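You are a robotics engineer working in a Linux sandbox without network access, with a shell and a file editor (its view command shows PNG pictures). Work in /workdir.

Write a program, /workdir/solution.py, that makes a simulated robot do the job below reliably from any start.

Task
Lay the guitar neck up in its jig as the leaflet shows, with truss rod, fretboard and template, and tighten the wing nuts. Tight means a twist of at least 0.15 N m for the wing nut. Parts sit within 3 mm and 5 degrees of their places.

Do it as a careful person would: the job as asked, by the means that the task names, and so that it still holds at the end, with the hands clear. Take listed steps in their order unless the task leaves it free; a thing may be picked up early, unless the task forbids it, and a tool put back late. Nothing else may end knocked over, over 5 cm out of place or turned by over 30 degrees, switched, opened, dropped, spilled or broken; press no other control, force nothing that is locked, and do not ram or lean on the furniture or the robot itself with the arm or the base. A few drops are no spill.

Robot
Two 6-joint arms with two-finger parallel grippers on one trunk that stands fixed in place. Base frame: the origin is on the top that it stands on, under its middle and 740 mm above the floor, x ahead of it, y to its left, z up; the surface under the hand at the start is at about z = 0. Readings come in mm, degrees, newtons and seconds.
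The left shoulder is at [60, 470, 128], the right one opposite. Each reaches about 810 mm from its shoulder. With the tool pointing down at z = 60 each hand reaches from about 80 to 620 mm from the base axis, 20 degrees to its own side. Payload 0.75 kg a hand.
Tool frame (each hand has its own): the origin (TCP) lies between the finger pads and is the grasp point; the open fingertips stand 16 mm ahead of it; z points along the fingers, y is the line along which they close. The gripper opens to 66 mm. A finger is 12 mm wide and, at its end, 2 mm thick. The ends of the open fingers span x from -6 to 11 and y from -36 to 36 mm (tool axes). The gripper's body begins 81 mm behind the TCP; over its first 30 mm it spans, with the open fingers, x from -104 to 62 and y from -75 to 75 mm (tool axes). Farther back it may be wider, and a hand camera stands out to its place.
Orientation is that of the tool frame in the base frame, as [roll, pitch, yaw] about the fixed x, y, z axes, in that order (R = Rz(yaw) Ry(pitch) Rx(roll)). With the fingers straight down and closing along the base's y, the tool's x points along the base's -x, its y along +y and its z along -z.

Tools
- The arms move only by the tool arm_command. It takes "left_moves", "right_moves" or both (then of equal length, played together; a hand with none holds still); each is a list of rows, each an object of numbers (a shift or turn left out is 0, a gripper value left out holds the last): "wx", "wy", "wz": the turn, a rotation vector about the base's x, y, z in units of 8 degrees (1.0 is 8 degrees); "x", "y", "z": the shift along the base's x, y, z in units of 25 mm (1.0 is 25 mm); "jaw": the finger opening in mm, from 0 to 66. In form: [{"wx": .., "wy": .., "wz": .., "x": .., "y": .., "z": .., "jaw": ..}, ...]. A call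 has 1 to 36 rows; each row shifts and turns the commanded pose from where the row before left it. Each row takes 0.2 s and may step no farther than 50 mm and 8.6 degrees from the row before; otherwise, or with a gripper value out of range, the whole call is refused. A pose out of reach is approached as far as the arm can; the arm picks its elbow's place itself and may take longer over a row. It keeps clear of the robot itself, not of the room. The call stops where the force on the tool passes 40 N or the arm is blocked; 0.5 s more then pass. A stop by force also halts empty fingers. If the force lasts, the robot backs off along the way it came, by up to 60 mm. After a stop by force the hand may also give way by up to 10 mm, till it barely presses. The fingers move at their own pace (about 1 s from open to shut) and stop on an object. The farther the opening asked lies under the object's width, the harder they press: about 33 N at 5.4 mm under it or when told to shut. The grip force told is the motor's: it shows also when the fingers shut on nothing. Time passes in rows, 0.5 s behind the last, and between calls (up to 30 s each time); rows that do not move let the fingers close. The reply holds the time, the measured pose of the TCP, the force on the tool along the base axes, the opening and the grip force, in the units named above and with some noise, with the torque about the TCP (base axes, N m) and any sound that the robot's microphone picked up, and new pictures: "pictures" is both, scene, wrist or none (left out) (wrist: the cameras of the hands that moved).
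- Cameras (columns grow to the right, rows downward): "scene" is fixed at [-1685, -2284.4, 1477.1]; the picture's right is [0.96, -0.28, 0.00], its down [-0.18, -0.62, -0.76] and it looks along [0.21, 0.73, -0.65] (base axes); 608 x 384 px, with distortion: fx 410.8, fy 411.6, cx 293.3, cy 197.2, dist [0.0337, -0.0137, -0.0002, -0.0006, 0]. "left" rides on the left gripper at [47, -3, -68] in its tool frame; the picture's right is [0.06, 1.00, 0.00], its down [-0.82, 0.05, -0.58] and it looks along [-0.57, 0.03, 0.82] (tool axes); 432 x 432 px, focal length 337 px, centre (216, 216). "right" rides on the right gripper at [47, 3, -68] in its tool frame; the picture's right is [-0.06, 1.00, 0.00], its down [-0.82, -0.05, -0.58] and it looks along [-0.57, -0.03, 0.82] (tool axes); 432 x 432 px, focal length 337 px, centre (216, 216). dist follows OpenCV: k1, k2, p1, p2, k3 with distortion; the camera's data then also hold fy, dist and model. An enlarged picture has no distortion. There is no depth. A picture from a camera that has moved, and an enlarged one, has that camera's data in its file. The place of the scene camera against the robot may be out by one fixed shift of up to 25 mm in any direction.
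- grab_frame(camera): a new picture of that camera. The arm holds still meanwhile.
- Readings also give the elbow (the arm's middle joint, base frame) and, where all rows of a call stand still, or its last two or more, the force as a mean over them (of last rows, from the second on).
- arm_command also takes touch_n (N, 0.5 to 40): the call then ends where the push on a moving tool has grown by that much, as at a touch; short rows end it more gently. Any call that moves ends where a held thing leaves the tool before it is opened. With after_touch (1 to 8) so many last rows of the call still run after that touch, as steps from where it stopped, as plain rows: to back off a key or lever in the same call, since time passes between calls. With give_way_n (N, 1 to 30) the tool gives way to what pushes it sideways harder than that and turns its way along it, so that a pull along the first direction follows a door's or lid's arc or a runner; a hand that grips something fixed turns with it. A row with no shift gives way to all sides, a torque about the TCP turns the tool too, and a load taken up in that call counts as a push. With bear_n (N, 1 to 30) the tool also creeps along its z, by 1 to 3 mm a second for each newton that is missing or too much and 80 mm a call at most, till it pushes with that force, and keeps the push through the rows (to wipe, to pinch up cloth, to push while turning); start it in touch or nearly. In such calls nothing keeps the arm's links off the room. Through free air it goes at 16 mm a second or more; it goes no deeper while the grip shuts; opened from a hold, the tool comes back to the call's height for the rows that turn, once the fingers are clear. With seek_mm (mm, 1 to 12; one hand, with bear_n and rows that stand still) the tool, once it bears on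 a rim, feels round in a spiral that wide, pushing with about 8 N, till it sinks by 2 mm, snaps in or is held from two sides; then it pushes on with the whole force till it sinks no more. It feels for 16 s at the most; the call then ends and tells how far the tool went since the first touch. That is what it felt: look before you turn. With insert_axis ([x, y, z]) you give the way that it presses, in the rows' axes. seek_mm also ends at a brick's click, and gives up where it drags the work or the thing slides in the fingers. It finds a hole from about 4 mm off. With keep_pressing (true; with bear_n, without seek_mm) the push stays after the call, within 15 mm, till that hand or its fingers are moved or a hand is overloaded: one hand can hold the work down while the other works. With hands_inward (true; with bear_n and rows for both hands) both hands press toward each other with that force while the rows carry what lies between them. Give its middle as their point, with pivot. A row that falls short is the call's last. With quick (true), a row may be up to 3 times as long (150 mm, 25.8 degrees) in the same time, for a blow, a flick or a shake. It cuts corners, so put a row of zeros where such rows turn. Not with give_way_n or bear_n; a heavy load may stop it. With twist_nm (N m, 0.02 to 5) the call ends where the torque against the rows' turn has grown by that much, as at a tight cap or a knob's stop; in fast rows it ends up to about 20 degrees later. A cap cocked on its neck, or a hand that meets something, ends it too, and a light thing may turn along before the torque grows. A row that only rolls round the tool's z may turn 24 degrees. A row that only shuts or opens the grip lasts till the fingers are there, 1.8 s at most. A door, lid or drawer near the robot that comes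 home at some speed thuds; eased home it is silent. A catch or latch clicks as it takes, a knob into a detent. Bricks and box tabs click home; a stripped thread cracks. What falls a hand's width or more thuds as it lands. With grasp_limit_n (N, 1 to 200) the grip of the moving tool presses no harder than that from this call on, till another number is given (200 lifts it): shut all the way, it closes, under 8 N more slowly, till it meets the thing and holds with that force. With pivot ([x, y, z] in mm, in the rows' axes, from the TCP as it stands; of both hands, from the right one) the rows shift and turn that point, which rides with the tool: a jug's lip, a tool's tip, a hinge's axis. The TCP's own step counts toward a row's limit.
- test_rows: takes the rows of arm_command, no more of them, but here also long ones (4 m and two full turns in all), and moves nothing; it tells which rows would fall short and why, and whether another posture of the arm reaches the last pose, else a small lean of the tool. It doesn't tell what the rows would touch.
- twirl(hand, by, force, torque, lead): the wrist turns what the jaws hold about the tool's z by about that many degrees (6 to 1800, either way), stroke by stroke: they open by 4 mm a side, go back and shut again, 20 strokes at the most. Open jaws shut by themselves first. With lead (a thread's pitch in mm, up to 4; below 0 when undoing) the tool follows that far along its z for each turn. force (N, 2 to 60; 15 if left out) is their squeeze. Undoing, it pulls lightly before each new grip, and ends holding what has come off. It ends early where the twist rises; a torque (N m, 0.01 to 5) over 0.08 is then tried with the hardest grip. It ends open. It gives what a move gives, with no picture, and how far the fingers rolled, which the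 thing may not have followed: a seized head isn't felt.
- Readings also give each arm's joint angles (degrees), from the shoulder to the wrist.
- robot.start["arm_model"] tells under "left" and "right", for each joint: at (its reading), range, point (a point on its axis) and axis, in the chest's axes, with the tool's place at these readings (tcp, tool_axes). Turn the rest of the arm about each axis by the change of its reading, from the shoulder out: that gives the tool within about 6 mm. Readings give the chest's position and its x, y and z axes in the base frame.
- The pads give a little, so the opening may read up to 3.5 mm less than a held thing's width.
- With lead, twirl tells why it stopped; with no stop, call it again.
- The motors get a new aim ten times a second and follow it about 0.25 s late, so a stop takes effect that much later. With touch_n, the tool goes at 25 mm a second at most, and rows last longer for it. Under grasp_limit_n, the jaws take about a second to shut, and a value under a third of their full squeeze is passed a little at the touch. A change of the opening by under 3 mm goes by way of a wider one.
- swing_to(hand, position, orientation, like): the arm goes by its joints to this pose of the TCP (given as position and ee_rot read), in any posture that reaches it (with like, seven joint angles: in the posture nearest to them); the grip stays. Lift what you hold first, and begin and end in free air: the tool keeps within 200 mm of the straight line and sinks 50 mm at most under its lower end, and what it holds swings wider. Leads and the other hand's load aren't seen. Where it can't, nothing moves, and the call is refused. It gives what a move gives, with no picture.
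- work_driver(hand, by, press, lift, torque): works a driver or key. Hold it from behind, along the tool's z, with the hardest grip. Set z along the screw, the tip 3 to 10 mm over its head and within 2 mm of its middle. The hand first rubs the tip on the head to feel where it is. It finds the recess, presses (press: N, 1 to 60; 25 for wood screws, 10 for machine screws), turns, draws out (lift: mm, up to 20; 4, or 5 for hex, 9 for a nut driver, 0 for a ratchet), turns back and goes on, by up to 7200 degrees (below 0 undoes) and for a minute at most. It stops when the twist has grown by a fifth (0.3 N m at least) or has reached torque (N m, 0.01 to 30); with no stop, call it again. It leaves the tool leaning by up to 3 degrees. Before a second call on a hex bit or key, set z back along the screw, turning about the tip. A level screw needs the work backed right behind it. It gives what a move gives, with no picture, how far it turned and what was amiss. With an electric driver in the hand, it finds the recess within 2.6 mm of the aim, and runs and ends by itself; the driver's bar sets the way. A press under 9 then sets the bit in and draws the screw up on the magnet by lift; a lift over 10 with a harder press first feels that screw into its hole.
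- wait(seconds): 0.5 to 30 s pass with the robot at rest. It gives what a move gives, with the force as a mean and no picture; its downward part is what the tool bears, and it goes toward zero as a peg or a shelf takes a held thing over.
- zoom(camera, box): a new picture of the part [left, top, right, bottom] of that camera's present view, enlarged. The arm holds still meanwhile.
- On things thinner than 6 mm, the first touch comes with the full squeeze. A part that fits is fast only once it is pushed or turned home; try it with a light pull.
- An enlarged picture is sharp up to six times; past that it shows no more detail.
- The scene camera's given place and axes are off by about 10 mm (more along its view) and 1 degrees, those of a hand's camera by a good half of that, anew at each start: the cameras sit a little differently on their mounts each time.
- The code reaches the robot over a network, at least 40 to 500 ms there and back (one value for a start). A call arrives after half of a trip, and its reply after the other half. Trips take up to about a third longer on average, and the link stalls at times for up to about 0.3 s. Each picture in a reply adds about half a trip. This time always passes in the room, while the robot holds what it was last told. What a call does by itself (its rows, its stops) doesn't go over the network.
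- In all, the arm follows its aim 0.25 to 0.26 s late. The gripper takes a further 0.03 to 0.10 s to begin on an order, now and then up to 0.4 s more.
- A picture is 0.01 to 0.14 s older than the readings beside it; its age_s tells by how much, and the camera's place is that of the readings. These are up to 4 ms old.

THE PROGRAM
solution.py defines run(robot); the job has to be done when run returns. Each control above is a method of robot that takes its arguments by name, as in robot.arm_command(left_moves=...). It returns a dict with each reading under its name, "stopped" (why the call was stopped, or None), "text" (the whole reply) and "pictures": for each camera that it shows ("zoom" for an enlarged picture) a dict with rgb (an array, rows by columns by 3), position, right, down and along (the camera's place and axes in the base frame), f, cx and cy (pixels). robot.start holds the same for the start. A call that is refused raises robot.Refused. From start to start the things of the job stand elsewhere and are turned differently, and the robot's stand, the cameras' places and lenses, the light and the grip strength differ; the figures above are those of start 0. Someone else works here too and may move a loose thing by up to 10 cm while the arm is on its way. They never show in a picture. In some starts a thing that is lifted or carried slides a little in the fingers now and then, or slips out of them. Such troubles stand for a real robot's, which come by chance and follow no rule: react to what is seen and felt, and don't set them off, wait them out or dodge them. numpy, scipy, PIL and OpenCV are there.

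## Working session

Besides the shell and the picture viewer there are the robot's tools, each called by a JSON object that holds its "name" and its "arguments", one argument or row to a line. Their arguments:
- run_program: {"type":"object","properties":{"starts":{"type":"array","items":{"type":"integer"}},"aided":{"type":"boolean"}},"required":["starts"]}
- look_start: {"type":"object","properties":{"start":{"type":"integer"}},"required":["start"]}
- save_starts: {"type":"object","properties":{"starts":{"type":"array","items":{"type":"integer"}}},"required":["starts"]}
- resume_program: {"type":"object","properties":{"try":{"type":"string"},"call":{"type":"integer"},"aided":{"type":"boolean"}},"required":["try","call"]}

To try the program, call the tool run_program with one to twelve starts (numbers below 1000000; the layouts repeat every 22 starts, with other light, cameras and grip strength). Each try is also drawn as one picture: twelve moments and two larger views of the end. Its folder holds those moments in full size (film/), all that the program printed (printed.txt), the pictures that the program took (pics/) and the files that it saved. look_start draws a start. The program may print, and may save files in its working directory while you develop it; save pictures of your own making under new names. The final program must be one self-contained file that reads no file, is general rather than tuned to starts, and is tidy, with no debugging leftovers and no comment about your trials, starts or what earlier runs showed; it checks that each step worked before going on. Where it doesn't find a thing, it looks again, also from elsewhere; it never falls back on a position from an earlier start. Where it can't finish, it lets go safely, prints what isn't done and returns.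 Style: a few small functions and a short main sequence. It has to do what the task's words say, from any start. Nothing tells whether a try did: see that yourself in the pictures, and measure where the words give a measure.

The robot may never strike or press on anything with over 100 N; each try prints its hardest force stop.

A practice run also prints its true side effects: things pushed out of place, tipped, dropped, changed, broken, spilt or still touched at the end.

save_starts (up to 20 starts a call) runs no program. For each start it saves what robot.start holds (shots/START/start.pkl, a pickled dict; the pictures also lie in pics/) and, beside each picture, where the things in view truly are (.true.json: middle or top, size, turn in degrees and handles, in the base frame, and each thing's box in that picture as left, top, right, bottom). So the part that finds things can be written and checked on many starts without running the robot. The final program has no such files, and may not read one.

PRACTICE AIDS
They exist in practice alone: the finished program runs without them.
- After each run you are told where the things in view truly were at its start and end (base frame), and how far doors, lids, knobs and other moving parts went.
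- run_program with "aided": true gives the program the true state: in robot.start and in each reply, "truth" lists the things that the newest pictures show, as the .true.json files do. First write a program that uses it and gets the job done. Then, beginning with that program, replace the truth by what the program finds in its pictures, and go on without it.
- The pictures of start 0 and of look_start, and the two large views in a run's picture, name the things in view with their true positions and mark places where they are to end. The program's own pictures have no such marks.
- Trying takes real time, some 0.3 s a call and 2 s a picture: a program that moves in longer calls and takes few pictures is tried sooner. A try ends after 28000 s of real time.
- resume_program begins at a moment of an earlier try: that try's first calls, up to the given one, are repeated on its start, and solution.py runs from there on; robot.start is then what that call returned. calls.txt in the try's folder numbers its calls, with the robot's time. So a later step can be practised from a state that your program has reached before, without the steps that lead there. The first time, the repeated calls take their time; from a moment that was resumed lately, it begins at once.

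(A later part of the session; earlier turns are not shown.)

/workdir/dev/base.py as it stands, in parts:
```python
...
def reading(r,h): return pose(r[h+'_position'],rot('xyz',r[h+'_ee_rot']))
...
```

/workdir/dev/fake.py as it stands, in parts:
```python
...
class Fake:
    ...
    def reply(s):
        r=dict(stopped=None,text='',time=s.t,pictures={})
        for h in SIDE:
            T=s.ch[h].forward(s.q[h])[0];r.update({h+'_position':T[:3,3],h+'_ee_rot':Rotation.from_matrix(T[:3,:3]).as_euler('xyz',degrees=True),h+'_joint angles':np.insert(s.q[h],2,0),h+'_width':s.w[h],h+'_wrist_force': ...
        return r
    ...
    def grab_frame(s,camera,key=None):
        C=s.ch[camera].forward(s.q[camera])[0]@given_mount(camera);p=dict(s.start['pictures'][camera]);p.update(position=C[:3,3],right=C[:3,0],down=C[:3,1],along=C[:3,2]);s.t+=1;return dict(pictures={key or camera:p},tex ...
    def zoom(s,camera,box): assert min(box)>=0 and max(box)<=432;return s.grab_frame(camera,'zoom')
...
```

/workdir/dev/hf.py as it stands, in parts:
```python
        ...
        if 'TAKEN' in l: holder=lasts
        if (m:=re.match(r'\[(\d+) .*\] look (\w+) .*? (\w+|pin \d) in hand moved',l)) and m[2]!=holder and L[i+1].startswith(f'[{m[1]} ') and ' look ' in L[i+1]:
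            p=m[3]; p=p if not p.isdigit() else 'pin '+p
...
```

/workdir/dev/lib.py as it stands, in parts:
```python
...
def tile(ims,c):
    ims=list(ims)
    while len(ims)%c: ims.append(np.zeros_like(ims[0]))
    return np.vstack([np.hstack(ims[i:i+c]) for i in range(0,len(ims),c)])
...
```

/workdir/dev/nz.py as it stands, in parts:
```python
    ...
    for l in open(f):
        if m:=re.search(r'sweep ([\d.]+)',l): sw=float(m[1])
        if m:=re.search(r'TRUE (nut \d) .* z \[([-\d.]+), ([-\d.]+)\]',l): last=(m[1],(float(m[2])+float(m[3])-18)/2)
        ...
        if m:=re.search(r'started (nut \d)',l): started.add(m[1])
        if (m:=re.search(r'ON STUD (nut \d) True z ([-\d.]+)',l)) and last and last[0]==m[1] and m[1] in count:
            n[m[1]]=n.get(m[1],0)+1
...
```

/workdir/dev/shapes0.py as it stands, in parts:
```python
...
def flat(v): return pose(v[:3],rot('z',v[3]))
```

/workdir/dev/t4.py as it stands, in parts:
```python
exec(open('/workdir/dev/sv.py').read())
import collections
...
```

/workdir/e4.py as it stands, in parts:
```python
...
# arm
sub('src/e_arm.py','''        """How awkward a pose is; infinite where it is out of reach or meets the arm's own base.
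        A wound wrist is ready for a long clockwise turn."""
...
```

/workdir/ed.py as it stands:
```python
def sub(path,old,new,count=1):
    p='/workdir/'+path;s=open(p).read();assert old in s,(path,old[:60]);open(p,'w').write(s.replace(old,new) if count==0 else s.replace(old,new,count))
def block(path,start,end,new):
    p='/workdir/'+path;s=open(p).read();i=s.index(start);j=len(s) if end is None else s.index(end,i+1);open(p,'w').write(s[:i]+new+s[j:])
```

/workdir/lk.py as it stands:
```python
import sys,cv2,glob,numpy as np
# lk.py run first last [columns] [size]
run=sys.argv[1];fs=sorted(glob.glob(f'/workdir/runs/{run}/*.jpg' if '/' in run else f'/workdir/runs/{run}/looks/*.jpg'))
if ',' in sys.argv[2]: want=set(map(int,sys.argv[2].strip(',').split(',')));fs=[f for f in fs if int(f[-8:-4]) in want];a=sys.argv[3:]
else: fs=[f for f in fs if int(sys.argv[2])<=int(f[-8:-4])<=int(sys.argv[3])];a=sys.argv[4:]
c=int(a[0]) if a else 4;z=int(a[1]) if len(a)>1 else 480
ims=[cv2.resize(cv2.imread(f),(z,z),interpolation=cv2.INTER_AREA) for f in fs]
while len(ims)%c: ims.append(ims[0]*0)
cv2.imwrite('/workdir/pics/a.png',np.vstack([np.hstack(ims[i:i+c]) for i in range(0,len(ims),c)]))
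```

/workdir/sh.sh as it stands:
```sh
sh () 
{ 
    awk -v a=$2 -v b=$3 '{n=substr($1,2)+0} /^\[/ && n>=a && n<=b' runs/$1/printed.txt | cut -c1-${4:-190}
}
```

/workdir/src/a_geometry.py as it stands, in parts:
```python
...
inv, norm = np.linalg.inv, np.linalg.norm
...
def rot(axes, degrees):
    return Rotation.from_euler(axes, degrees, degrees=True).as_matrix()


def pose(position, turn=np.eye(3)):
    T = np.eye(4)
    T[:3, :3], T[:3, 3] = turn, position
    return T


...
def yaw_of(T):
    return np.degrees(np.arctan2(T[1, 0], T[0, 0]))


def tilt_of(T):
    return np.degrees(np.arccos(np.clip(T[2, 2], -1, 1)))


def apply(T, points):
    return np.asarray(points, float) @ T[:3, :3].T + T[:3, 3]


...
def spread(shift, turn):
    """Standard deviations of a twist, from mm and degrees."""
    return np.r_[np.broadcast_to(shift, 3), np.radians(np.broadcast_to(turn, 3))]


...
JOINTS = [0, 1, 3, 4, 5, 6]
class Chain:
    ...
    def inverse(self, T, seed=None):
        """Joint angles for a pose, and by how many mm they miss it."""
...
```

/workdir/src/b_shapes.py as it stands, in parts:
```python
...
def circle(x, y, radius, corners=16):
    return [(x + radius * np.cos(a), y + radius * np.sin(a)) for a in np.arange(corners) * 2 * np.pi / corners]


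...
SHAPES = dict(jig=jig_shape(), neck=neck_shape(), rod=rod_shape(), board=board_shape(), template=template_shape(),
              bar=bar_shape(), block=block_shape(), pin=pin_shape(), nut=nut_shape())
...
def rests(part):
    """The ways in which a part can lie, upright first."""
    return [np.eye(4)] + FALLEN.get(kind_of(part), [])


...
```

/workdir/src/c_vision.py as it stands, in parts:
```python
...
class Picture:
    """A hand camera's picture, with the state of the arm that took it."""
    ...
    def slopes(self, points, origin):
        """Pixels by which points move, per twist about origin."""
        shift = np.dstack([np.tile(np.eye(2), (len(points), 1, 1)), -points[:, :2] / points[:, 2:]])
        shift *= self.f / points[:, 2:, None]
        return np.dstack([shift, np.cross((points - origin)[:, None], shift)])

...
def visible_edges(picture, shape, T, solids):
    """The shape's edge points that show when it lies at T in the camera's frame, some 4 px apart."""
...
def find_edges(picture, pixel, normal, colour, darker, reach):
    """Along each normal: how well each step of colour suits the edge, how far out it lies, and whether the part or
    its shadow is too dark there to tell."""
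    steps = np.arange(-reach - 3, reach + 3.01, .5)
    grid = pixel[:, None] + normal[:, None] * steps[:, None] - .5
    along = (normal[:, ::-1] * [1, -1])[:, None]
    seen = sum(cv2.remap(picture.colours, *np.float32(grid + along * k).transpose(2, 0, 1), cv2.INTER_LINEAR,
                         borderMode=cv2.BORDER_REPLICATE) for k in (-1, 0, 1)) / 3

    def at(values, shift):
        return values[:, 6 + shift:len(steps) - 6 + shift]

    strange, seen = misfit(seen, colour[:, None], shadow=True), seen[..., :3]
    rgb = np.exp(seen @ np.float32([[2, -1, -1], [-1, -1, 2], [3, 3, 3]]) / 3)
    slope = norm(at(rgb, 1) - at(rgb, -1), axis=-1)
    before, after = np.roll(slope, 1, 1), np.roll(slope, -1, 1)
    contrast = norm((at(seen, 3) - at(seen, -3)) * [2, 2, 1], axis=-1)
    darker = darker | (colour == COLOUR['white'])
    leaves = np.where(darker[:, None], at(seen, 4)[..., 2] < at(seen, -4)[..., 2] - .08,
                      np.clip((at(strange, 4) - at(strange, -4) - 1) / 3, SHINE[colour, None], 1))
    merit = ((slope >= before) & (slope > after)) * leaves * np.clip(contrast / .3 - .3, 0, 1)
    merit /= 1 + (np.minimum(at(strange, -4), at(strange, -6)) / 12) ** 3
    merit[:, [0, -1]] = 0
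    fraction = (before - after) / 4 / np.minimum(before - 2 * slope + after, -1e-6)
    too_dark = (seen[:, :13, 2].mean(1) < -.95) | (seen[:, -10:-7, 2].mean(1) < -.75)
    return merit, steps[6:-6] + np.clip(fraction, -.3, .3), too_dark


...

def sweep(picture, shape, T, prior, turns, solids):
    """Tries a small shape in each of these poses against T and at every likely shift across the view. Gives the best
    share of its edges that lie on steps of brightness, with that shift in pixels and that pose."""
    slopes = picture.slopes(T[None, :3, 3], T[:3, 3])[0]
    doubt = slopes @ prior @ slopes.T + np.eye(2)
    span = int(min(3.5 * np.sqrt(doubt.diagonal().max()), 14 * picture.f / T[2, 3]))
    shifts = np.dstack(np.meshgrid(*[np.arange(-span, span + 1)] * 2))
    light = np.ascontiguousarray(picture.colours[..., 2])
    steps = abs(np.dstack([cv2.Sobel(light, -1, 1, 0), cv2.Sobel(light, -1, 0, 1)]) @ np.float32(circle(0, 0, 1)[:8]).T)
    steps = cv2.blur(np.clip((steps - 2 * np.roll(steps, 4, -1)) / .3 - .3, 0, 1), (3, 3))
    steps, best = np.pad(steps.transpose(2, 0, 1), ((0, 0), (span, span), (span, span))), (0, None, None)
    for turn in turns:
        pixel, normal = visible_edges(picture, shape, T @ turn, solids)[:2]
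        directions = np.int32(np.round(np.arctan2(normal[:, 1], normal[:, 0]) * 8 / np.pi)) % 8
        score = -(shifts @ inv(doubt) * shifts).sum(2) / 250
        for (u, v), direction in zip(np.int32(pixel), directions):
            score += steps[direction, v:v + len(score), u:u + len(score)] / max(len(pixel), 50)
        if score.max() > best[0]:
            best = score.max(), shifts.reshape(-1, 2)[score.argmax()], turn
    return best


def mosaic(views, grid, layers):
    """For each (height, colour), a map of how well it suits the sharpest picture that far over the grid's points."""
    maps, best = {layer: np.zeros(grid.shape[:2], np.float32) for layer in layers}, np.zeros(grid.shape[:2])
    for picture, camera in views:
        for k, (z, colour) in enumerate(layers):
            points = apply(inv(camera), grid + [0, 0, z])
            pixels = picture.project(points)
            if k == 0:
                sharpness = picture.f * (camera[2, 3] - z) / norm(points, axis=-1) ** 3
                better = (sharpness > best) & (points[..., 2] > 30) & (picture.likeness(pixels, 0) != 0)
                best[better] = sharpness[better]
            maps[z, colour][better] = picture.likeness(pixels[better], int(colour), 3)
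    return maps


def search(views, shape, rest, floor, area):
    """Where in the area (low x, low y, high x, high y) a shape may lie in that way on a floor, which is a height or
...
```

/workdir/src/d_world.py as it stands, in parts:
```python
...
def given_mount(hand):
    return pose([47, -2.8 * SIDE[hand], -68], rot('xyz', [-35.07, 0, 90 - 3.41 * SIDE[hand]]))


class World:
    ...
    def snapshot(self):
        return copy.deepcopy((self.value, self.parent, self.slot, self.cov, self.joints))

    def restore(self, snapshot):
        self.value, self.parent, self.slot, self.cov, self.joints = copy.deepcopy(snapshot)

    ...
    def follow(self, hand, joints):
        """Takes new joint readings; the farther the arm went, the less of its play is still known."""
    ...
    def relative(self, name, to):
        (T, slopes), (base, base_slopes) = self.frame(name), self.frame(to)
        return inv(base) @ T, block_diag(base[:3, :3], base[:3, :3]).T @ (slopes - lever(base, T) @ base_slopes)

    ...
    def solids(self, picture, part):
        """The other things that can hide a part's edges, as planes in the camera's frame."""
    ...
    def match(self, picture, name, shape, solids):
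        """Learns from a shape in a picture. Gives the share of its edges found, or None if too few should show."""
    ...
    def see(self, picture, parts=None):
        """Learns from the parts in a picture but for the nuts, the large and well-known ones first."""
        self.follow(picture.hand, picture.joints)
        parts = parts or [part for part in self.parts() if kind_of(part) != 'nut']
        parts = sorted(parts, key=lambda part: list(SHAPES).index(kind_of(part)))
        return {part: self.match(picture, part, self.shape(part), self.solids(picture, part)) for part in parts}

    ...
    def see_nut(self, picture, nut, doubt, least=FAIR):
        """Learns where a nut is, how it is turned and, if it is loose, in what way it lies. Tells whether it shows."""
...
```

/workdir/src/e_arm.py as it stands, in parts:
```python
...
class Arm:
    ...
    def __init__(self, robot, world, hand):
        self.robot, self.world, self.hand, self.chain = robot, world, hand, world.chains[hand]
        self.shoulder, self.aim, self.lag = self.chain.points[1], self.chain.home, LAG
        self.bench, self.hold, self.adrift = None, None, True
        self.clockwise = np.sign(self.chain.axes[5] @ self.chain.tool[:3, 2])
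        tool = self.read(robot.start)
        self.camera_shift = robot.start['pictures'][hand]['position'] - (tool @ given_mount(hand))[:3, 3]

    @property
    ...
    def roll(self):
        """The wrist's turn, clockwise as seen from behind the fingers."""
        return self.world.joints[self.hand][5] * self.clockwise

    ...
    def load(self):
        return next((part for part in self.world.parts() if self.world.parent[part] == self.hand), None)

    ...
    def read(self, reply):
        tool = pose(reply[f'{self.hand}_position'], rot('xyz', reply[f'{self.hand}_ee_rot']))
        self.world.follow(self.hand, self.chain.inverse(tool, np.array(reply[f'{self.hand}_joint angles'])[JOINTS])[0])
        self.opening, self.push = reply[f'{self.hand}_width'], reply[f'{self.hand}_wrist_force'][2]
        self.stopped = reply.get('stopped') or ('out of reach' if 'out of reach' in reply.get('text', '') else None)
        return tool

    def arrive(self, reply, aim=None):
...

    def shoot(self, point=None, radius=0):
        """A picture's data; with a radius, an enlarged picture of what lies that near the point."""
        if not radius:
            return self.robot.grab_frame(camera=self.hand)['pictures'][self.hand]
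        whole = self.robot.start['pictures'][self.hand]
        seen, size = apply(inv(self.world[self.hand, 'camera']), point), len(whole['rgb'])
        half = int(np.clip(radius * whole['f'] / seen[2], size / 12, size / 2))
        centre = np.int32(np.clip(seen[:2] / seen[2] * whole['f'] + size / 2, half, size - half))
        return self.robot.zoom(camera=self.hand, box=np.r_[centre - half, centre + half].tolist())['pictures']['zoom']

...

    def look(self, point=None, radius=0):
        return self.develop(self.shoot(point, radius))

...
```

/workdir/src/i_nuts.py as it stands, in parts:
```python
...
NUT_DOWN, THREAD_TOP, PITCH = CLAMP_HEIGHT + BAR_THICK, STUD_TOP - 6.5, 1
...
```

```bash
cd /workdir; cat > e7.py <<'E'
from ed import *
sub('src/e_arm.py','''        tool = self.read(robot.start)
        self.camera_shift = robot.start['pictures'][hand]['position'] - (tool @ given_mount(hand))[:3, 3]
''','''        self.gaps = [np.eye(6, 7) * np.c_[[.3, .3, .3, .1, .1, .1]]]
        self.read(robot.start)
        self.note_gap(robot.start['pictures'][hand])
''')
sub('src/e_arm.py','''        tool = pose(reply[f'{self.hand}_position'], rot('xyz', reply[f'{self.hand}_ee_rot']))
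        self.world.follow(self.hand, self.chain.inverse(tool, np.array(reply[f'{self.hand}_joint angles'])[JOINTS])[0])
''','''        self.reading = pose(reply[f'{self.hand}_position'], rot('xyz', reply[f'{self.hand}_ee_rot']))
        joints = np.array(reply[f'{self.hand}_joint angles'])[JOINTS]
        self.world.follow(self.hand, self.chain.inverse(self.reading, joints)[0])
''')
sub('src/e_arm.py',''' else None)
        return tool
''',''' else None)
''')
block('src/e_arm.py','    def shoot(','    def look(','''    def note_gap(self, data):
        """Notes how a picture's place differs from what the readings make of it, and gives the picture's data back.
        The gap is made up of a shift in the base frame and one on the gripper."""
        gap = data['position'] - (self.reading @ given_mount(self.hand))[:3, 3]
        self.gaps.append(np.c_[np.eye(3), self.reading[:3, :3], gap])
        return data

    def shoot(self, point=None, radius=0):
        """A picture's data; with a radius, an enlarged picture of what lies that near the point."""
        if not radius:
            return self.note_gap(self.robot.grab_frame(camera=self.hand)['pictures'][self.hand])
        whole = self.robot.start['pictures'][self.hand]
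        seen, size = apply(inv(self.world[self.hand, 'camera']), point), len(whole['rgb'])
        half = int(np.clip(radius * whole['f'] / seen[2], size / 12, size / 2))
        centre = np.int32(np.clip(seen[:2] / seen[2] * whole['f'] + size / 2, half, size - half))
        return self.robot.zoom(camera=self.hand, box=np.r_[centre - half, centre + half].tolist())['pictures']['zoom']

    def develop(self, data):
        """The picture, with the joint angles at which it was taken."""
        gaps = np.vstack(self.gaps)
        shifts = np.linalg.lstsq(gaps[:, :6], gaps[:, 6], rcond=None)[0]
        axes = Rotation.from_matrix(np.transpose([data['right'], data['down'], data['along']])).as_matrix()
        tool = pose(data['position'] - shifts[:3], axes) @ inv(given_mount(self.hand)) @ pose(-shifts[3:])
        joints = self.chain.inverse(tool, self.world.joints[self.hand])[0]
        return Picture(data, self.hand, joints, self.opening, self.bench)

''')
# settling: the tolerance widens as the tries go on
E
python3 e7.py; sed -n 40,58p src/a_geometry.py; . ./sh.sh; sh 032_start57 595 680 200 | grep -vE "lift|TRIES|relook|   nut False|sweep 0.[012]" | cut -c1-200 | head -70
```

```text
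def rot(axes, degrees):
    return Rotation.from_euler(axes, degrees, degrees=True).as_matrix()


def pose(position, turn=np.eye(3)):
    T = np.eye(4)
    T[:3, :3], T[:3, 3] = turn, position
    return T


def flat(x, y, z, yaw=0):
    return pose([x, y, z], rot('z', yaw))


def raised(T, height):
    return flat(0, 0, height) @ T


[596 974s] CHECKPOINT started nut 0 cpu 45
[596 974s] plan nut 3 (654.5,-456.0,0.0 yaw -130.18 tilt 0.00) None
[596 974s] plan nut 3 (654.5,-456.0,0.0 yaw -130.18 tilt 0.00) None
[596 974s] plan nut 3 (654.5,-456.0,0.0 yaw -130.18 tilt 0.00) ('right', 14.2, '(3.3,0.0,16.7 yaw 0.00 tilt 10.00)', '(200.0,0.0,0.0 yaw 0.00 tilt 0.00)')
[599 980s] look right 
[599 980s]     TRUE nut 3 [414.0, 170.0, 72.0] yaw -16.0 tilt 0 z [63.0, 81.0] est (654.5,-456.0,0.0 yaw -130.18 tilt 0.00)
[599 980s] MISHAP Mishap is not where it was in make_sure < fetch < pick_for < start_nut < persist < fit_nuts < run < <module> < _run_code < _run_module_as_ma
[601 983s] look right 
[603 984s] look right 
[605 985s] look right 
[605 985s] search 0.81:572,-616,146 0.53:786,-324,-95 0.53:616,-532,-19 0.51:784,-604,-109 0.50:786,-356,-81 0.49:784,-544,-95
[605 985s] guesses nut 3 (571.5,-615.5,0.0 yaw 146.25 tilt 0.00) (616.5,-531.5,0.0 yaw -18.75 tilt 0.00) (786.0,-410.0,0.0 yaw 83.57 tilt 0.00) (786.0,-480.5,0.0 yaw -95.36 tilt 0.00) (786.0,-380.0,0.
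[607 987s] look right 
[609 989s] look right 
[609 989s] sweep 0.36 [-43 -48] (-3.4,9.4,6.9 yaw 20.00 tilt 90.00)
[611 992s] look right 
[613 994s] look right 
[615 996s] look right 
[618 999s] look right 
[620 1002s] look right 
[623 1005s] look right 
[625 1007s] look right 
[627 1009s] look right 
[627 1009s] sweep 0.34 [-15  12] (6.8,5.3,10.9 yaw -52.00 tilt 120.00)
[627 1009s] VISIT nut 3 False
[650 1043s] search 0.95:92,600,42 0.69:344,-579,-74 0.62:542,-164,28 0.62:156,-442,-81 0.61:419,512,146 0.61:426,230,-81
[650 1043s] guesses nut 3 (92.0,600.0,0.0 yaw 41.79 tilt 0.00) (344.0,-579.0,0.0 yaw -74.46 tilt 0.00) (542.0,-163.5,0.0 yaw 27.86 tilt 0.00) (156.5,-442.5,0.0 yaw -81.43 tilt 0.00) (419.0,511.5,0.0 y
[652 1049s] look left 
[652 1049s] sweep 0.50 [ 1 12] (0.0,0.0,0.0 yaw -8.00 tilt 0.00)
[652 1049s] sweep 0.50 [ 1 12] (0.0,0.0,0.0 yaw -8.00 tilt 0.00)
[652 1049s]    nut True None (92.3,602.8,0.0 yaw 33.79 tilt 0.00)
[652 1049s] VISIT nut 3 True
[652 1049s] FOUND AGAIN nut 3 (92.3,602.8,0.0 yaw 33.79 tilt 0.00) TRUE nut 3 [94.0, 605.0, 9.0] yaw -146.0 tilt 0 z [0.0, 18.0] est (92.3,602.8,0.0 yaw 33.79 tilt 0.00)
[652 1049s] plan nut 3 (92.3,602.8,0.0 yaw 33.79 tilt 0.00) None
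[653 1052s] jaw 28 tool [ 88.88 592.02 151.98] give [ 1.63 -0.53  2.07  0.07 -0.14 -0.22] F [0.9, 0.5, 1.3] M [0.14, -0.07, 0.08] w 28.3
[655 1053s] jaw 66 tool [ 88.57 592.11 151.76] give [ 1.33 -0.42  1.87  0.1  -0.05 -0.24] F [1.8, 1.8, 2.1] M [-0.07, -0.01, 0.03] w 65.9
[655 1053s] plan nut 3 (92.3,602.8,0.0 yaw 33.79 tilt 0.00) ('left', 14.2, '(7.2,2.6,15.9 yaw 20.00 tilt 30.00)', '(200.0,0.0,0.0 yaw -150.00 tilt 0.00)')
[657 1055s] look left 
[657 1055s] sweep 0.60 [-1 -1] (0.0,0.0,0.0 yaw 0.00 tilt 0.00)
[657 1055s]    nut True None (92.4,602.4,0.0 yaw 33.79 tilt 0.00)
[657 1055s]     TRUE nut 3 [94.0, 605.0, 9.0] yaw -146.0 tilt 0 z [0.0, 18.0] est (92.4,602.4,0.0 yaw 33.79 tilt 0.00)
[658 1057s] jaw 28 tool [141.56 668.41 149.6 ] give [-1.18 -3.23 -0.57 -0.52 -0.08  0.59] F [-1.5, -3.7, -1.3] M [0.06, -0.02, 0.13] w 28.0
[660 1058s] jaw 28 tool [141.66 668.51 149.8 ] give [-1.08 -3.13 -0.36 -0.44 -0.14  0.59] F [-2.3, -3.8, -1.4] M [0.03, -0.06, 0.05] w 28.0
[662 1060s] look left 
[662 1060s]     TRUE nut 3 [51.0, 572.0, 9.0] yaw -150.0 tilt 0 z [0.0, 18.0] est (92.4,602.4,0.0 yaw 33.79 tilt 0.00)
[662 1060s] MISHAP Mishap is not where it was in make_sure < take < fetch < pick_for < start_nut < persist < fit_nuts < run < <module> < _run_code < _run_modul
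[663 1062s] jaw 28 tool [ 96.8  610.61  57.48] give [ 2.37  1.1   1.55  0.35 -0.21 -0.28] F [1.3, 1.3, 1.8] M [-0.15, 0.01, 0.0] w 28.0
[667 1066s] look left 
[669 1067s] look left 
[671 1069s] look left 
[671 1069s] search 0.75:117,486,-61 0.52:51,572,-179 0.43:-61,546,-102 0.32:29,569,14 0.32:110,507,-81 0.29:-28,656,132
[671 1069s] guesses nut 3 (51.4,571.9,0.0 yaw -178.93 tilt 0.00) (28.9,568.9,0.0 yaw 13.93 tilt 0.00)
[673 1071s] look left 
[673 1071s] sweep 0.35 [ 29 -12] (0.0,0.0,0.0 yaw 28.00 tilt 0.00)
[673 1071s] sweep 0.35 [ 29 -12] (0.0,0.0,0.0 yaw 28.00 tilt 0.00)
[675 1073s] look left 
[675 1073s] VISIT nut 3 False
```

View /workdir/runs/032_start57/film.png

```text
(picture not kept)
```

```bash
cd /workdir; . ./sh.sh; sh 032_start67 505 701 330 | grep -E "plan|search|guesses|VISIT|MISHAP|TRUE nut|TAKEN|jaw 0|sweep 0.[3-9]" | sed 's/ tilt 0.00//g' | cut -c1-260 | head -60; grep -h "locate nut" -B1 runs/032_start57/printed.txt | cut -c1-250; python3 - <<'E'
import json,glob
seen=set()
for f in sorted(glob.glob('/workdir/shots/*/pics/*.true.json')):
    d=json.load(open(f))
    for t in (d if isinstance(d,list) else d['things']):
        if 'leaflet' in t['name'] and t['centre'][1]<-400 and f.split('/')[3] not in seen: seen.add(f.split('/')[3]); print(f.split('/')[3],{k:v for k,v in t.items() if k!='box'})
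E
```

```text
[509 947s] sweep 0.65 [-1 -1] (0.0,0.0,0.0 yaw 0.00)
[509 947s]     TRUE nut 1 [143.0, 335.0, 9.0] yaw -78.0 tilt 0 z [0.0, 18.0] est (139.1,334.8,-0.0 yaw -77.43)
[514 955s] sweep 0.58 [-1  1] (0.0,0.0,0.0 yaw 0.00)
[514 955s]     TRUE nut 1 [143.0, 335.0, 9.0] yaw -78.0 tilt 0 z [0.0, 18.0] est (138.9,334.6,0.0 yaw -77.43)
[515 958s] jaw 0 tool [140.33 328.94  16.66] give [ 0.34 -0.56  0.2   0.04 -0.08  0.03] F [0.4, -1.5, 7.5] M [0.17, -0.05, -0.01] w 13.2
[516 960s] TAKEN nut 1
[518 964s] MISHAP Slipped slips from the fingers in arrive < swing < travel < bring < put_down < pick_for < start_nut < persist < fit_nuts < run < <module> < _run
[519 966s] MISHAP Slipped slips from the fingers in arrive < <genexpr> < send < set_jaw < free_hand < persist < fit_nuts < run < <module> < _run_code < _run_modul
[528 978s] search 0.56:41,25,-68 0.50:47,1,91 0.45:32,-32,-137 0.44:358,-44,167 0.38:301,80,111 0.37:301,130,-61
[528 978s] guesses nut 1 (357.7,-44.1,40.2 yaw 167.14) (300.7,45.9,0.0 yaw 111.43) (300.7,-6.6,0.0 yaw -74.46) (300.7,80.4,0.0 yaw 111.43) (300.7,-59.1,0.0 yaw 111.43)
[548 1013s] VISIT nut 1 False
[570 1051s] search 0.77:143,159,56 0.73:578,-567,0 0.70:352,-316,-47 0.70:167,-8,-33 0.69:72,531,132 0.68:420,466,-47
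[570 1051s] guesses nut 1 (167.0,-7.5,0.0 yaw -32.68) (143.0,159.0,0.0 yaw 55.71) (578.0,-567.0,0.0 yaw 0.00) (351.5,-316.5,0.0 yaw -46.61) (420.5,466.5,0.0 yaw -46.61)
[575 1062s] sweep 0.48 [ 6 -3] (4.1,-9.1,6.9 yaw -156.00 tilt 90.00)
[575 1062s] VISIT nut 1 True
[575 1062s] FOUND AGAIN nut 1 (154.1,158.4,6.9 yaw -100.29 tilt 90.00) TRUE nut 1 [148.0, 161.0, 7.0] yaw -101.0 tilt 90 z [-5.0, 19.0] est (154.1,158.4,6.9 yaw -100.29 tilt 90.00)
[575 1062s] plan nut 1 (154.1,158.4,6.9 yaw -100.29 tilt 90.00) ('left', 33, '(2.8,8.5,20.1 yaw -108.00 tilt 60.00)', '(200.0,0.0,0.0 yaw 90.00)')
[577 1066s] sweep 0.44 [-1  3] (0.7,-0.2,0.0 yaw 0.04 tilt 4.00)
[577 1066s]     TRUE nut 1 [148.0, 161.0, 7.0] yaw -101.0 tilt 90 z [-5.0, 19.0] est (153.1,158.1,6.9 yaw -104.44 tilt 90.00)
[580 1070s] sweep 0.55 [-3  3] (-0.7,0.2,0.0 yaw 0.04 tilt 4.00)
[580 1070s]     TRUE nut 1 [148.0, 161.0, 7.0] yaw -101.0 tilt 90 z [-5.0, 19.0] est (152.5,159.6,6.9 yaw -100.48 tilt 90.00)
[584 1077s] sweep 0.51 [-1 -1] (0.0,0.0,0.0 yaw -0.00)
[584 1077s]     TRUE nut 1 [148.0, 161.0, 7.0] yaw -101.0 tilt 90 z [-5.0, 19.0] est (152.6,160.5,6.9 yaw -100.73 tilt 90.00)
[585 1079s] jaw 0 tool [130.05 163.77  16.06] give [-1.96 -0.35  0.2  -0.03 -0.11 -0.29] F [-0.4, -1.1, 4.9] M [-0.02, 0.02, 0.01] w 32.1
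[586 1081s] TAKEN nut 1
[588 1087s] MISHAP Slipped slips from the fingers in arrive < swing < travel < bring < put_down < pick_for < start_nut < persist < fit_nuts < run < <module> < _run
[589 1088s] MISHAP Slipped slips from the fingers in arrive < <genexpr> < send < set_jaw < free_hand < persist < fit_nuts < run < <module> < _run_code < _run_modul
[598 1102s] search 0.91:242,-60,-102 0.60:44,21,111 0.51:47,-2,-95 0.49:38,-26,56 0.44:27,43,139 0.44:356,-47,167
[598 1102s] guesses nut 1 (241.5,-60.2,0.0 yaw -102.32) (355.5,-46.7,40.2 yaw 167.14) (358.5,70.3,46.0 yaw -11.79) (300.0,91.3,0.0 yaw 111.43) (300.0,136.3,0.0 yaw 111.43)
[601 1107s] sweep 0.35 [-19   2] (-3.5,-7.9,10.9 yaw 156.00 tilt 120.00)
[613 1127s] VISIT nut 1 False
[636 1168s] search 0.89:248,-66,-109 0.73:580,-567,0 0.70:72,531,139 0.70:348,-315,-54 0.68:167,-8,-33 0.68:434,-292,-54
[636 1168s] guesses nut 1 (248.0,-66.0,0.0 yaw -109.29) (167.0,-7.5,0.0 yaw -32.68) (579.5,-567.0,0.0 yaw 0.00) (348.5,-315.0,0.0 yaw -53.57) (434.0,-292.5,0.0 yaw -53.57)
[638 1173s] sweep 0.34 [12  9] (-2.4,-8.3,10.9 yaw 164.00 tilt 120.00)
[651 1193s] sweep 0.33 [-13   8] (-4.7,-8.8,6.9 yaw 152.00 tilt 90.00)
[656 1200s] VISIT nut 1 False
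[679 1240s] search 0.84:246,-69,56 0.69:586,-58,160 0.66:556,158,-47 0.63:418,-236,21 0.63:149,418,-123 0.62:566,458,146
[679 1240s] guesses nut 1 (246.5,-69.0,0.0 yaw 55.71) (585.5,-58.5,0.0 yaw 160.18) (555.5,157.5,0.0 yaw -46.61) (417.5,-235.5,0.0 yaw 20.89) (149.0,418.5,0.0 yaw -123.21)
[681 1244s] sweep 0.34 [11 19] (0.0,8.7,10.9 yaw 0.00 tilt 120.00)
[683 1248s] sweep 0.33 [ 2 47] (-8.0,-3.2,10.9 yaw 112.00 tilt 120.00)
[698 1276s] sweep 0.35 [ 8 29] (-8.4,-2.1,10.9 yaw 104.00 tilt 120.00)
[700 1280s] VISIT nut 1 False
[22 30s] search 0.98:200,518,104 0.97:340,628,104 0.96:388,620,-54 0.95:654,-456,-130 0.94:92,602,-144 0.78:142,328,-40
[22 30s] locate nut 0 (200.0,517.5,0.0 yaw 104.46 tilt 0.00) nut 1 (339.5,628.5,0.0 yaw 104.46 tilt 0.00) nut 2 (387.5,619.5,0.0 yaw -53.57 tilt 0.00) nut 3 (654.5,-456.0,0.0 yaw -130.18 tilt 0.00) 
13 {'name': 'leaflet', 'centre': [507.0, -720.0, 133.0], 'size': [420.0, 193.0, 265.0], 'yaw': -90.0, 'tilt': 0, 'foot_top_z': [0.0, 265.0]}
```

```bash
cd /workdir; python3 lk.py 032_start67/nuts 575,601,638,681 4 400; grep -n "def nut_shape" -A22 src/b_shapes.py; grep -n "def rests" -B22 -A34 src/b_shapes.py | sed -n 1,80p
```

```text
203:def nut_shape():
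204-    s = Shape()
205-    radius, height, bore = HUB
206-    s.lump(circle(0, 0, radius), 0, height, 'steel')
207-    s.outline(circle(0, 0, bore), height, 'steel', HOLE)
208-    for yaw in (0, 180):
209-        s.lump(WING, -1.75, 1.75, 'steel', skip=[len(WING) - 1], frame=rot('xz', [90, yaw]))
210-    s.paint([(0, 0, height - 1)], 'black', 5)
211-    s.paint([(*p, height) for p in circle(0, 0, 5.5, 6)], 'steel', .5)
212-    s.paint([(x * side, 0, z) for x, z in ((10, 10), (13, 13), (14.5, 17)) for side in (1, -1)], 'steel')
213-    s.paint([(x, y * side, 8) for x, y in ((-14, 13), (0, 17), (14, 13)) for side in (1, -1)], 'steel', -1)
214-    s.paint([(26 * side, 0, 14) for side in (1, -1)], 'steel', -1)
215-    s.paint([(*p, 0) for p in circle(0, 0, 28, 8)], 'bench', .4)
216-    return s
217-
218-
219-def finger_shape(opening):
220-    """Both fingers in the tool's frame, with the edges that the hand's camera sees."""
221-    s = Shape()
222-    for side in (1, -1):
223-        ridge_tip, ridge, tip_near, tip_far, far, root = (np.array([x, (y + opening / 2) * side, z]) for x, y, z in (
224-            (7.4, 2.2, 17), (14.75, 17.5, -19), (6.45, 0, 17), (-2.35, 0, 17), (-19, 4.6, -29), (20, 6, -45)))
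225-        s.line(ridge_tip, ridge, (0, 0, 1), 'black')
232-SHAPES = dict(jig=jig_shape(), neck=neck_shape(), rod=rod_shape(), board=board_shape(), template=template_shape(),
233-              bar=bar_shape(), block=block_shape(), pin=pin_shape(), nut=nut_shape())
234-HELD_PIN = pin_shape(14)        # higher up it mirrors the fingers
235-
236-
237-def kind_of(part):
238-    return part.split()[0]
239-
240-
241-def tipped(kind, middle, axes, angles):
242-    """The pose of a part that is tipped by these angles, against the spot under its point at the height middle."""
243-    T = pose([0, 0, 0], rot(axes, angles)) @ flat(0, 0, -middle)
244-    return raised(T, -apply(T, SHAPES[kind].edges[:, :3])[:, 2].min())
245-
246-
247-# How parts lie when they have fallen over, and how they may lean and still drop upright.
248-FALLEN = dict(nut=[tipped('nut', 10, 'zx', angles) for angles in ((18, 90), (-18, 90), (0, 120))],
249-              pin=[tipped('pin', 13, 'x', 90)], rod=[tipped('rod', 4.3, 'x', 90)], bar=[tipped('bar', 8, 'y', 90)])
250-LEANING = dict(nut=[tipped('nut', 0, 'x', angle) for angle in (10, 20, 30, 40)], pin=[],
251-               rod=[tipped('rod', 0, 'x', angle) for angle in (22, 158)], bar=[tipped('bar', 0, 'y', 42)])
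252-
253-
254:def rests(part):
255-    """The ways in which a part can lie, upright first."""
256-    return [np.eye(4)] + FALLEN.get(kind_of(part), [])
257-
258-
259-def rest_of(part, T):
260-    return min(rests(part), key=lambda rest: tilt_of(T @ inv(rest)))
261-
262-
263-def footing(part, T):
264-    """The frame under a part that lies at T, with its z up whichever way the part lies."""
265-    return T @ inv(rest_of(part, T))
266-
267-
```

View /workdir/pics/a.png

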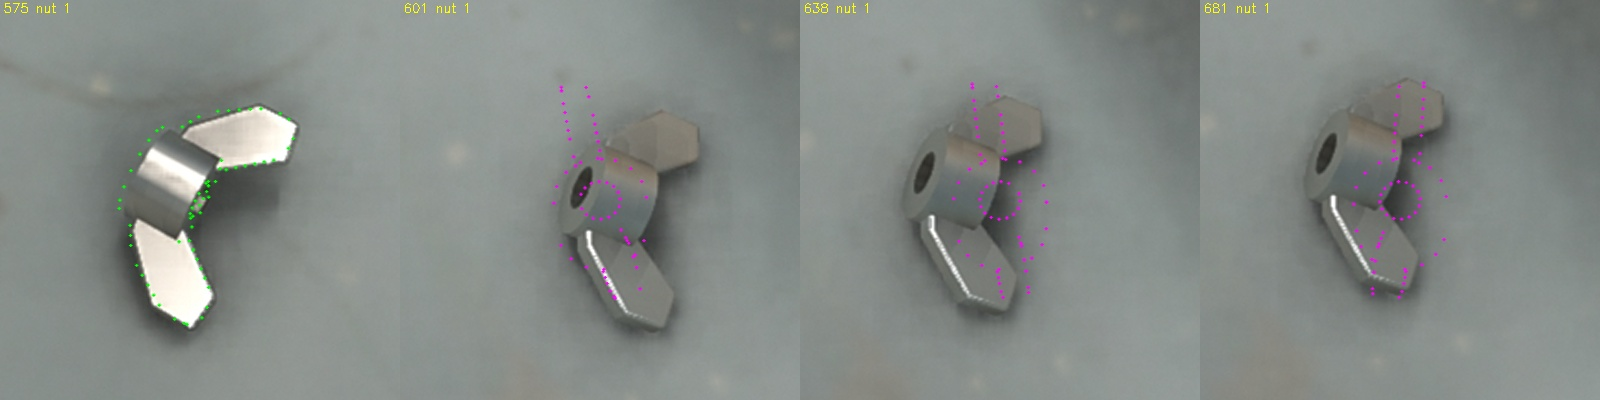

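```bash
cd /workdir; cat > dev/t5.py <<'E'
exec(open('/workdir/dev/sv.py').read())
import re
items=[]
for f in sorted(glob.glob('runs/0[23]*/printed.txt')):
    run=f.split('/')[1]
    if int(run[:3])<24: continue
    L=open(f).read().split('\n'); cur=None
    for l in L:
        if m:=re.match(r'\[(\d+) .*guesses (nut \d)',l): cur=(m[2],[],int(m[1]))
        elif cur and (m:=re.match(r'\[(\d+) .*\] look ',l)) and int(m[1])>cur[2]: cur[1].append(int(m[1]))
        elif cur and (m:=re.match(r'\[(\d+) .*VISIT (nut \d) (\w+)',l)):
            for n in cur[1]: items.append((run,n,cur[0],m[3]=='True' and n==cur[1][-1] or (run,n) in [('032_start67',k) for k in (601,638,681)]))
            cur=None
print(len(items),sum(i[3] for i in items))
pickle.dump(items,open('dev/visits.pkl','wb'))
ims=[]
for run,n,nut,lab in items:
    p=f'runs/{run}/nuts/{n:04d}.jpg'
    im=cv2.imread(p)
    if im is None: continue
    im=cv2.resize(im,(120,120),interpolation=cv2.INTER_AREA); cv2.putText(im,f'{run[:3]}_{run[9:]} {n}'+' T'*lab,(2,116),0,.36,(0,255,0) if lab else (255,255,255),1); ims.append(im)
cv2.imwrite('pics/a.png',tile(ims,15))
E
OMP_NUM_THREADS=1 python3 dev/t5.py
```

```text
119 26
```

View /workdir/pics/a.png

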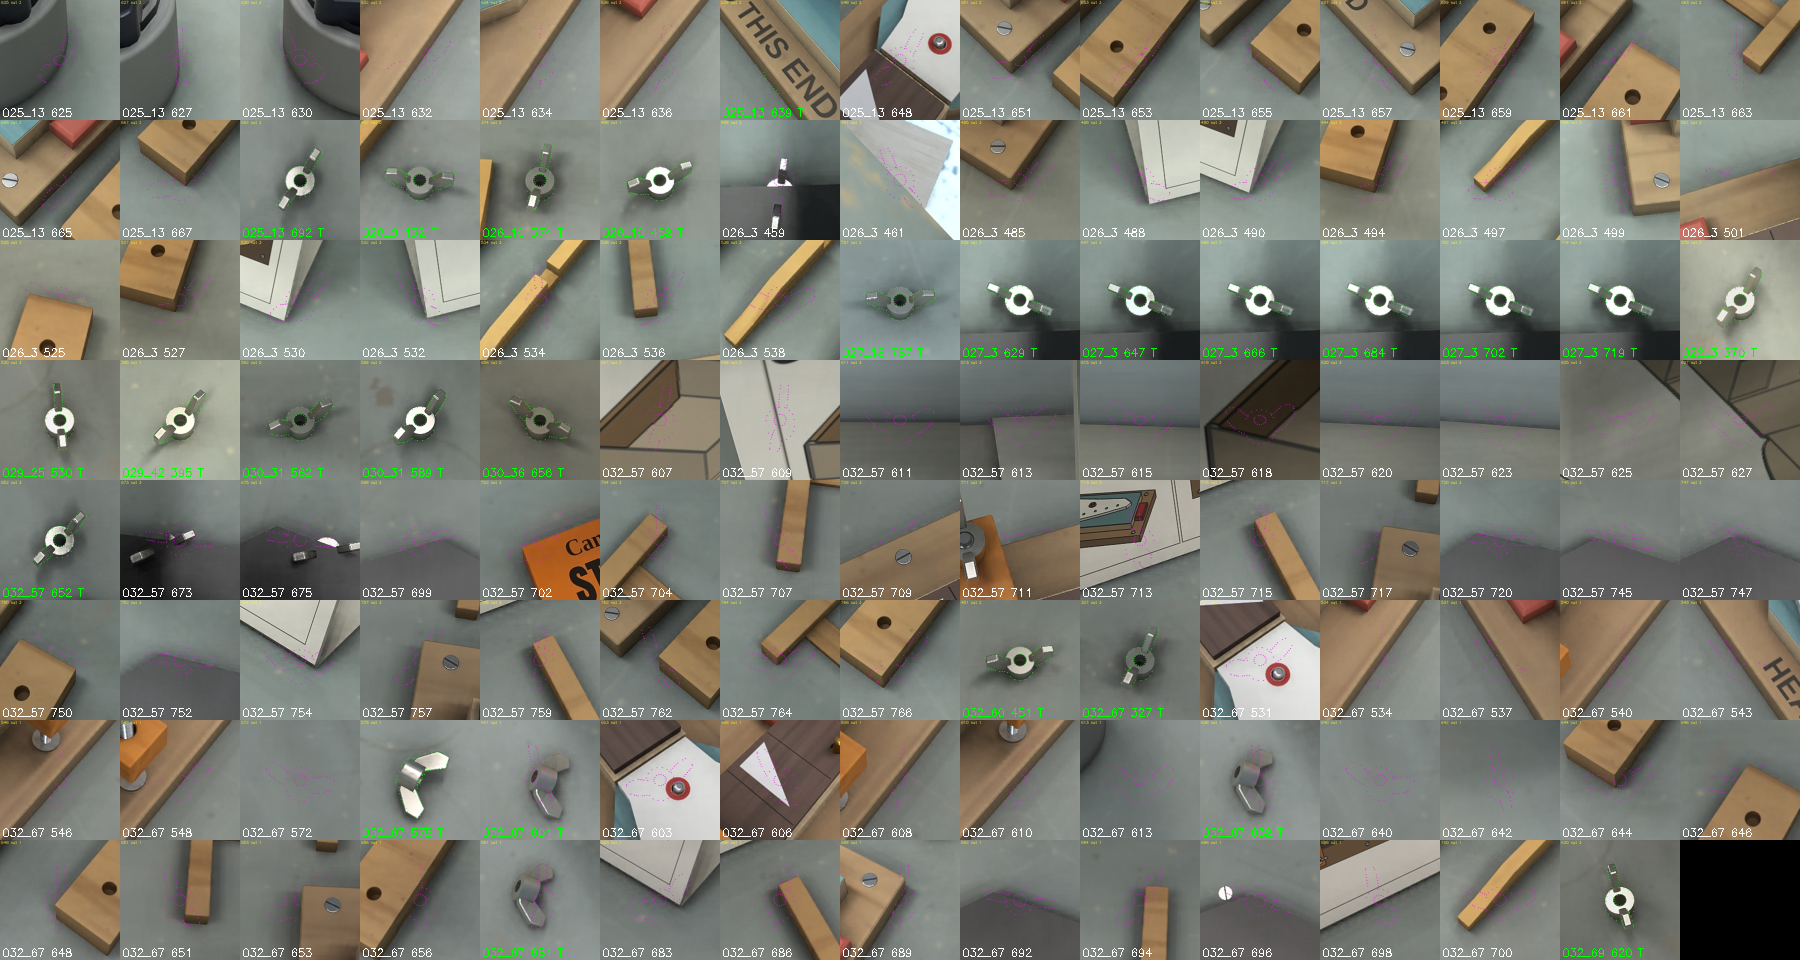

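```bash
cd /workdir; grep -n "class Picture" -A32 src/c_vision.py; grep -n "def log_colours\|def colours_of" -A8 src/c_vision.py; cat > dev/t6.py <<'E'
exec(open('/workdir/dev/sv.py').read())
items=pickle.load(open('dev/visits.pkl','rb'))[int(sys.argv[1])::2]
D=np.float32(circle(0,0,1)[:8]).T
def maps(p,scale,colour,sig):
    ch=[np.ascontiguousarray(p.colours[...,2])]+([np.ascontiguousarray(p.colours[...,k])*colour for k in (0,1)] if colour else [])
    if sig: ch=[cv2.GaussianBlur(c,(0,0),sig) for c in ch]
    s=np.sqrt(sum((np.dstack([cv2.Sobel(c,-1,1,0),cv2.Sobel(c,-1,0,1)])@D)**2 for c in ch))
    return cv2.blur(np.clip((s-2*np.roll(s,4,-1))/scale-.3,0,1),(3,3))
V=[(.3,0,0),(.15,0,0),(.08,0,0),(.15,2,0),(.15,0,1),(.08,0,1)]
out=[]
for run,n,nut,lab in items:
    try: w,p=look(run,n)
    except Exception: continue
    if nut not in w.value: continue
    w.see(p); solids=w.solids(p,nut); T,S=w.relative(nut,(p.hand,'camera')); prior=S@w.cov@S.T+np.diag(spread(3,0)**2)
    sl=p.slopes(T[None,:3,3],T[:3,3])[0]; doubt=sl@prior@sl.T+np.eye(2)
    span=int(min(3.5*np.sqrt(doubt.diagonal().max()),14*p.f/T[2,3])); sh=np.dstack(np.meshgrid(*[np.arange(-span,span+1)]*2))
    M=np.pad(np.stack([maps(p,*v) for v in V],-1).transpose(2,0,1,3),((0,0),(span,span),(span,span),(0,0)))
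    best=np.zeros(len(V)); pen=-(sh@inv(doubt)*sh).sum(2)/250
    for way in rests(nut):
        for yaw in range(-180,180,4) if tilt_of(way) else range(-88,90,4):
            px,nm=visible_edges(p,SHAPES['nut'],T@flat(0,0,0,yaw)@way,solids)[:2]
            d=np.int32(np.round(np.arctan2(nm[:,1],nm[:,0])*8/np.pi))%8; sc=np.zeros((len(pen),len(pen),len(V)),np.float32)
            for (u,v),k in zip(np.int32(px),d): sc+=M[k,v:v+len(pen),u:u+len(pen)]
            best=np.maximum(best,(sc/max(len(px),50)+pen[...,None]).max((0,1)))
    out.append((run,n,lab,best))
pickle.dump(out,open(f'dev/t6_{sys.argv[1]}.pkl','wb'))
E
export OMP_NUM_THREADS=1; python3 dev/t6.py 0 & python3 dev/t6.py 1; wait; python3 - <<'E'
import pickle,numpy as np
np.set_printoptions(precision=2,suppress=True,linewidth=200)
o=pickle.load(open('/workdir/dev/t6_0.pkl','rb'))+pickle.load(open('/workdir/dev/t6_1.pkl','rb'))
o=[r for r in o if r[:2] not in (('025_start13',639),('026_start3',459),('032_start57',673),('032_start57',675))]
P=np.array([r[3] for r in o if r[2]]);N=np.array([r[3] for r in o if not r[2]])
print(len(P),len(N));print(np.sort(P,0)[:7]);print(np.median(P,0));print(np.sort(N,0)[-6:]);print(np.median(N,0))
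E
```

```text
27:class Picture:
28-    """A hand camera's picture, with the state of the arm that took it."""
29-
30-    def __init__(self, data, hand, joints, opening, bench):
31-        self.hand, self.joints, self.fingers = hand, joints, finger_shape(opening)
32-        self.f, self.centre, self.size = data['f'], np.array([data['cx'], data['cy']]), len(data['rgb'])
33-        rgb = cv2.GaussianBlur(np.float32(data['rgb']), (0, 0), .6)
34-        burnt = np.clip(np.dstack([rgb.max(-1), rgb[..., 2]]) / 10 - 24.2, 0, 1)
35-        self.colours = np.dstack([log_colours(rgb) - bench, burnt])
36-        grey = (abs(self.colours[..., :2]).max(-1) < .04) & (abs(self.colours[..., 2]) < .5)
37-        if grey.mean() > .05:
38-            self.colours[..., 2] -= .7 * np.median(self.colours[grey, 2])
39-        self.maps = {}
40-
41-    def project(self, points):
42-        return points[..., :2] / np.maximum(points[..., 2:], 1) * self.f + self.centre
43-
44-    def slopes(self, points, origin):
45-        """Pixels by which points move, per twist about origin."""
46-        shift = np.dstack([np.tile(np.eye(2), (len(points), 1, 1)), -points[:, :2] / points[:, 2:]])
47-        shift *= self.f / points[:, 2:, None]
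48-        return np.dstack([shift, np.cross((points - origin)[:, None], shift)])
49-
50-    def classes(self):
51-        """Per pixel, how much it looks like each material. Steel is told by grey detail, black by a dark dot."""
52-        likely = np.exp(-misfit(self.colours[..., None, :], slice(None)) / 2) / COLOUR_SPREAD.prod(1)
53-        likely[..., COLOUR['steel']] /= 10
54-        shares = likely / (likely.sum(-1, keepdims=True) + .05)
55-        for alike in ([COLOUR['wood'], COLOUR['pine']], [COLOUR['white'], COLOUR['maple']]):
56-            shares[..., alike] = shares[..., alike].sum(-1, keepdims=True)
57-        light = np.ascontiguousarray(self.colours[..., 2])
58-        detail = light - (cv2.medianBlur(np.uint8(np.clip(light * 50 + 150, 0, 255)), 41) / 50 - 3)
59-        grey = np.exp(-(norm(cv2.blur(self.colours[..., :2], (5, 5)), axis=-1) / .14) ** 4)
3:def log_colours(rgb):
4-    logs = np.log(np.float32(rgb) + 4)
5-    return np.dstack([logs[..., 0] - logs[..., 1], logs[..., 2] - logs[..., 1], logs.mean(-1)])
6-
7-
8-def bench_colour(images):
9-    """The commonest near-grey colour."""
10-    pixels = np.vstack([log_colours(cv2.blur(rgb, (3, 3))).reshape(-1, 3) for rgb in images])
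11-    pixels = pixels[(pixels[:, 2] > 4.3) & (pixels[:, 2] < 5.45)]
25 90
[[0.34 0.47 0.54 0.46 0.48 0.55]
 [0.34 0.47 0.56 0.47 0.48 0.58]
 [0.35 0.48 0.58 0.49 0.49 0.59]
 [0.42 0.51 0.58 0.53 0.5  0.61]
 [0.44 0.53 0.59 0.53 0.52 0.61]
 [0.48 0.54 0.59 0.53 0.56 0.62]
 [0.48 0.56 0.61 0.57 0.56 0.63]]
[0.56 0.63 0.67 0.62 0.63 0.68]
[[0.33 0.39 0.49 0.38 0.42 0.53]
 [0.34 0.39 0.49 0.4  0.43 0.53]
 [0.35 0.39 0.49 0.41 0.43 0.54]
 [0.36 0.43 0.5  0.42 0.47 0.54]
 [0.36 0.43 0.51 0.44 0.47 0.55]
 [0.36 0.43 0.54 0.45 0.47 0.56]]
[0.21 0.29 0.36 0.29 0.31 0.37]
```

```bash
cd /workdir; cat > dev/t7.py <<'E'
exec(open('/workdir/dev/sv.py').read())
import re,inspect
src=open('/workdir/src/c_vision.py').read(); i=src.index('def sweep'); j=src.index('def mosaic')
S={}
for sc in (.3,.15):
    exec(src[i:j].replace('/ .3 - .3',f'/ {sc} - .3').replace('def sweep','def _s')); S[sc]=_s
items=[]
for f in sorted(glob.glob('runs/03[0-2]_start*/printed.txt')):
    last=None
    for l in open(f):
        if m:=re.search(r'sweep ([\d.]+)',l): sw=float(m[1])
        if m:=re.match(r'\[(\d+) .*TRUE (nut \d) .* yaw ([-\d.]+) tilt \d+ z \[([-\d.]+), ([-\d.]+)\]',l): last=(int(m[1]),m[2],float(m[3]),(float(m[4])+float(m[5])-18)/2)
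        if (m:=re.search(r'ON STUD (nut \d) True',l)) and last and last[1]==m[1]: items.append((sw,f.split('/')[1],*last))
items.sort(); items=(items[:60]+items[60::6])[int(sys.argv[1])::2]; out=[]
for sw,run,n,nut,yaw,z in items:
    try: w,p=look(run,n)
    except Exception: continue
    snap=w.snapshot(); row=[]
    for sc in S:
        got=[]
        def sweep(*a): r=S[sc](*a); got.append(r[0]); return r
        w.restore(snap); w.see_nut(p,nut,spread([.1,.1,2],[.05,.05,1]))
        row+=[got[0],w.value[nut][2,3]-NUT_DOWN-(z-62),(yaw_of(w[nut])-yaw+90)%180-90]
    out.append(row)
pickle.dump(out,open(f'dev/t7_{sys.argv[1]}.pkl','wb'))
E
export OMP_NUM_THREADS=1; python3 dev/t7.py 0 & python3 dev/t7.py 1; wait; python3 - <<'E'
import pickle,numpy as np
np.set_printoptions(precision=2,suppress=True,linewidth=200)
o=np.array(pickle.load(open('/workdir/dev/t7_0.pkl','rb'))+pickle.load(open('/workdir/dev/t7_1.pkl','rb')))
print(len(o));print(np.percentile(o,[0,2,10,50,90,98,100],0))
E
```

```text
149
[[  0.29  -1.81 -13.67   0.36  -1.76 -13.67]
 [  0.3   -1.62  -3.14   0.4   -1.62  -3.14]
 [  0.34  -0.88  -1.95   0.43  -0.88  -1.93]
 [  0.42  -0.29  -0.21   0.51  -0.24  -0.09]
 [  0.55   0.53   2.15   0.62   0.58   2.17]
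 [  0.6    1.61   3.03   0.67   1.35   3.05]
 [  0.63   3.43   3.65   0.69   3.08   3.72]]
```

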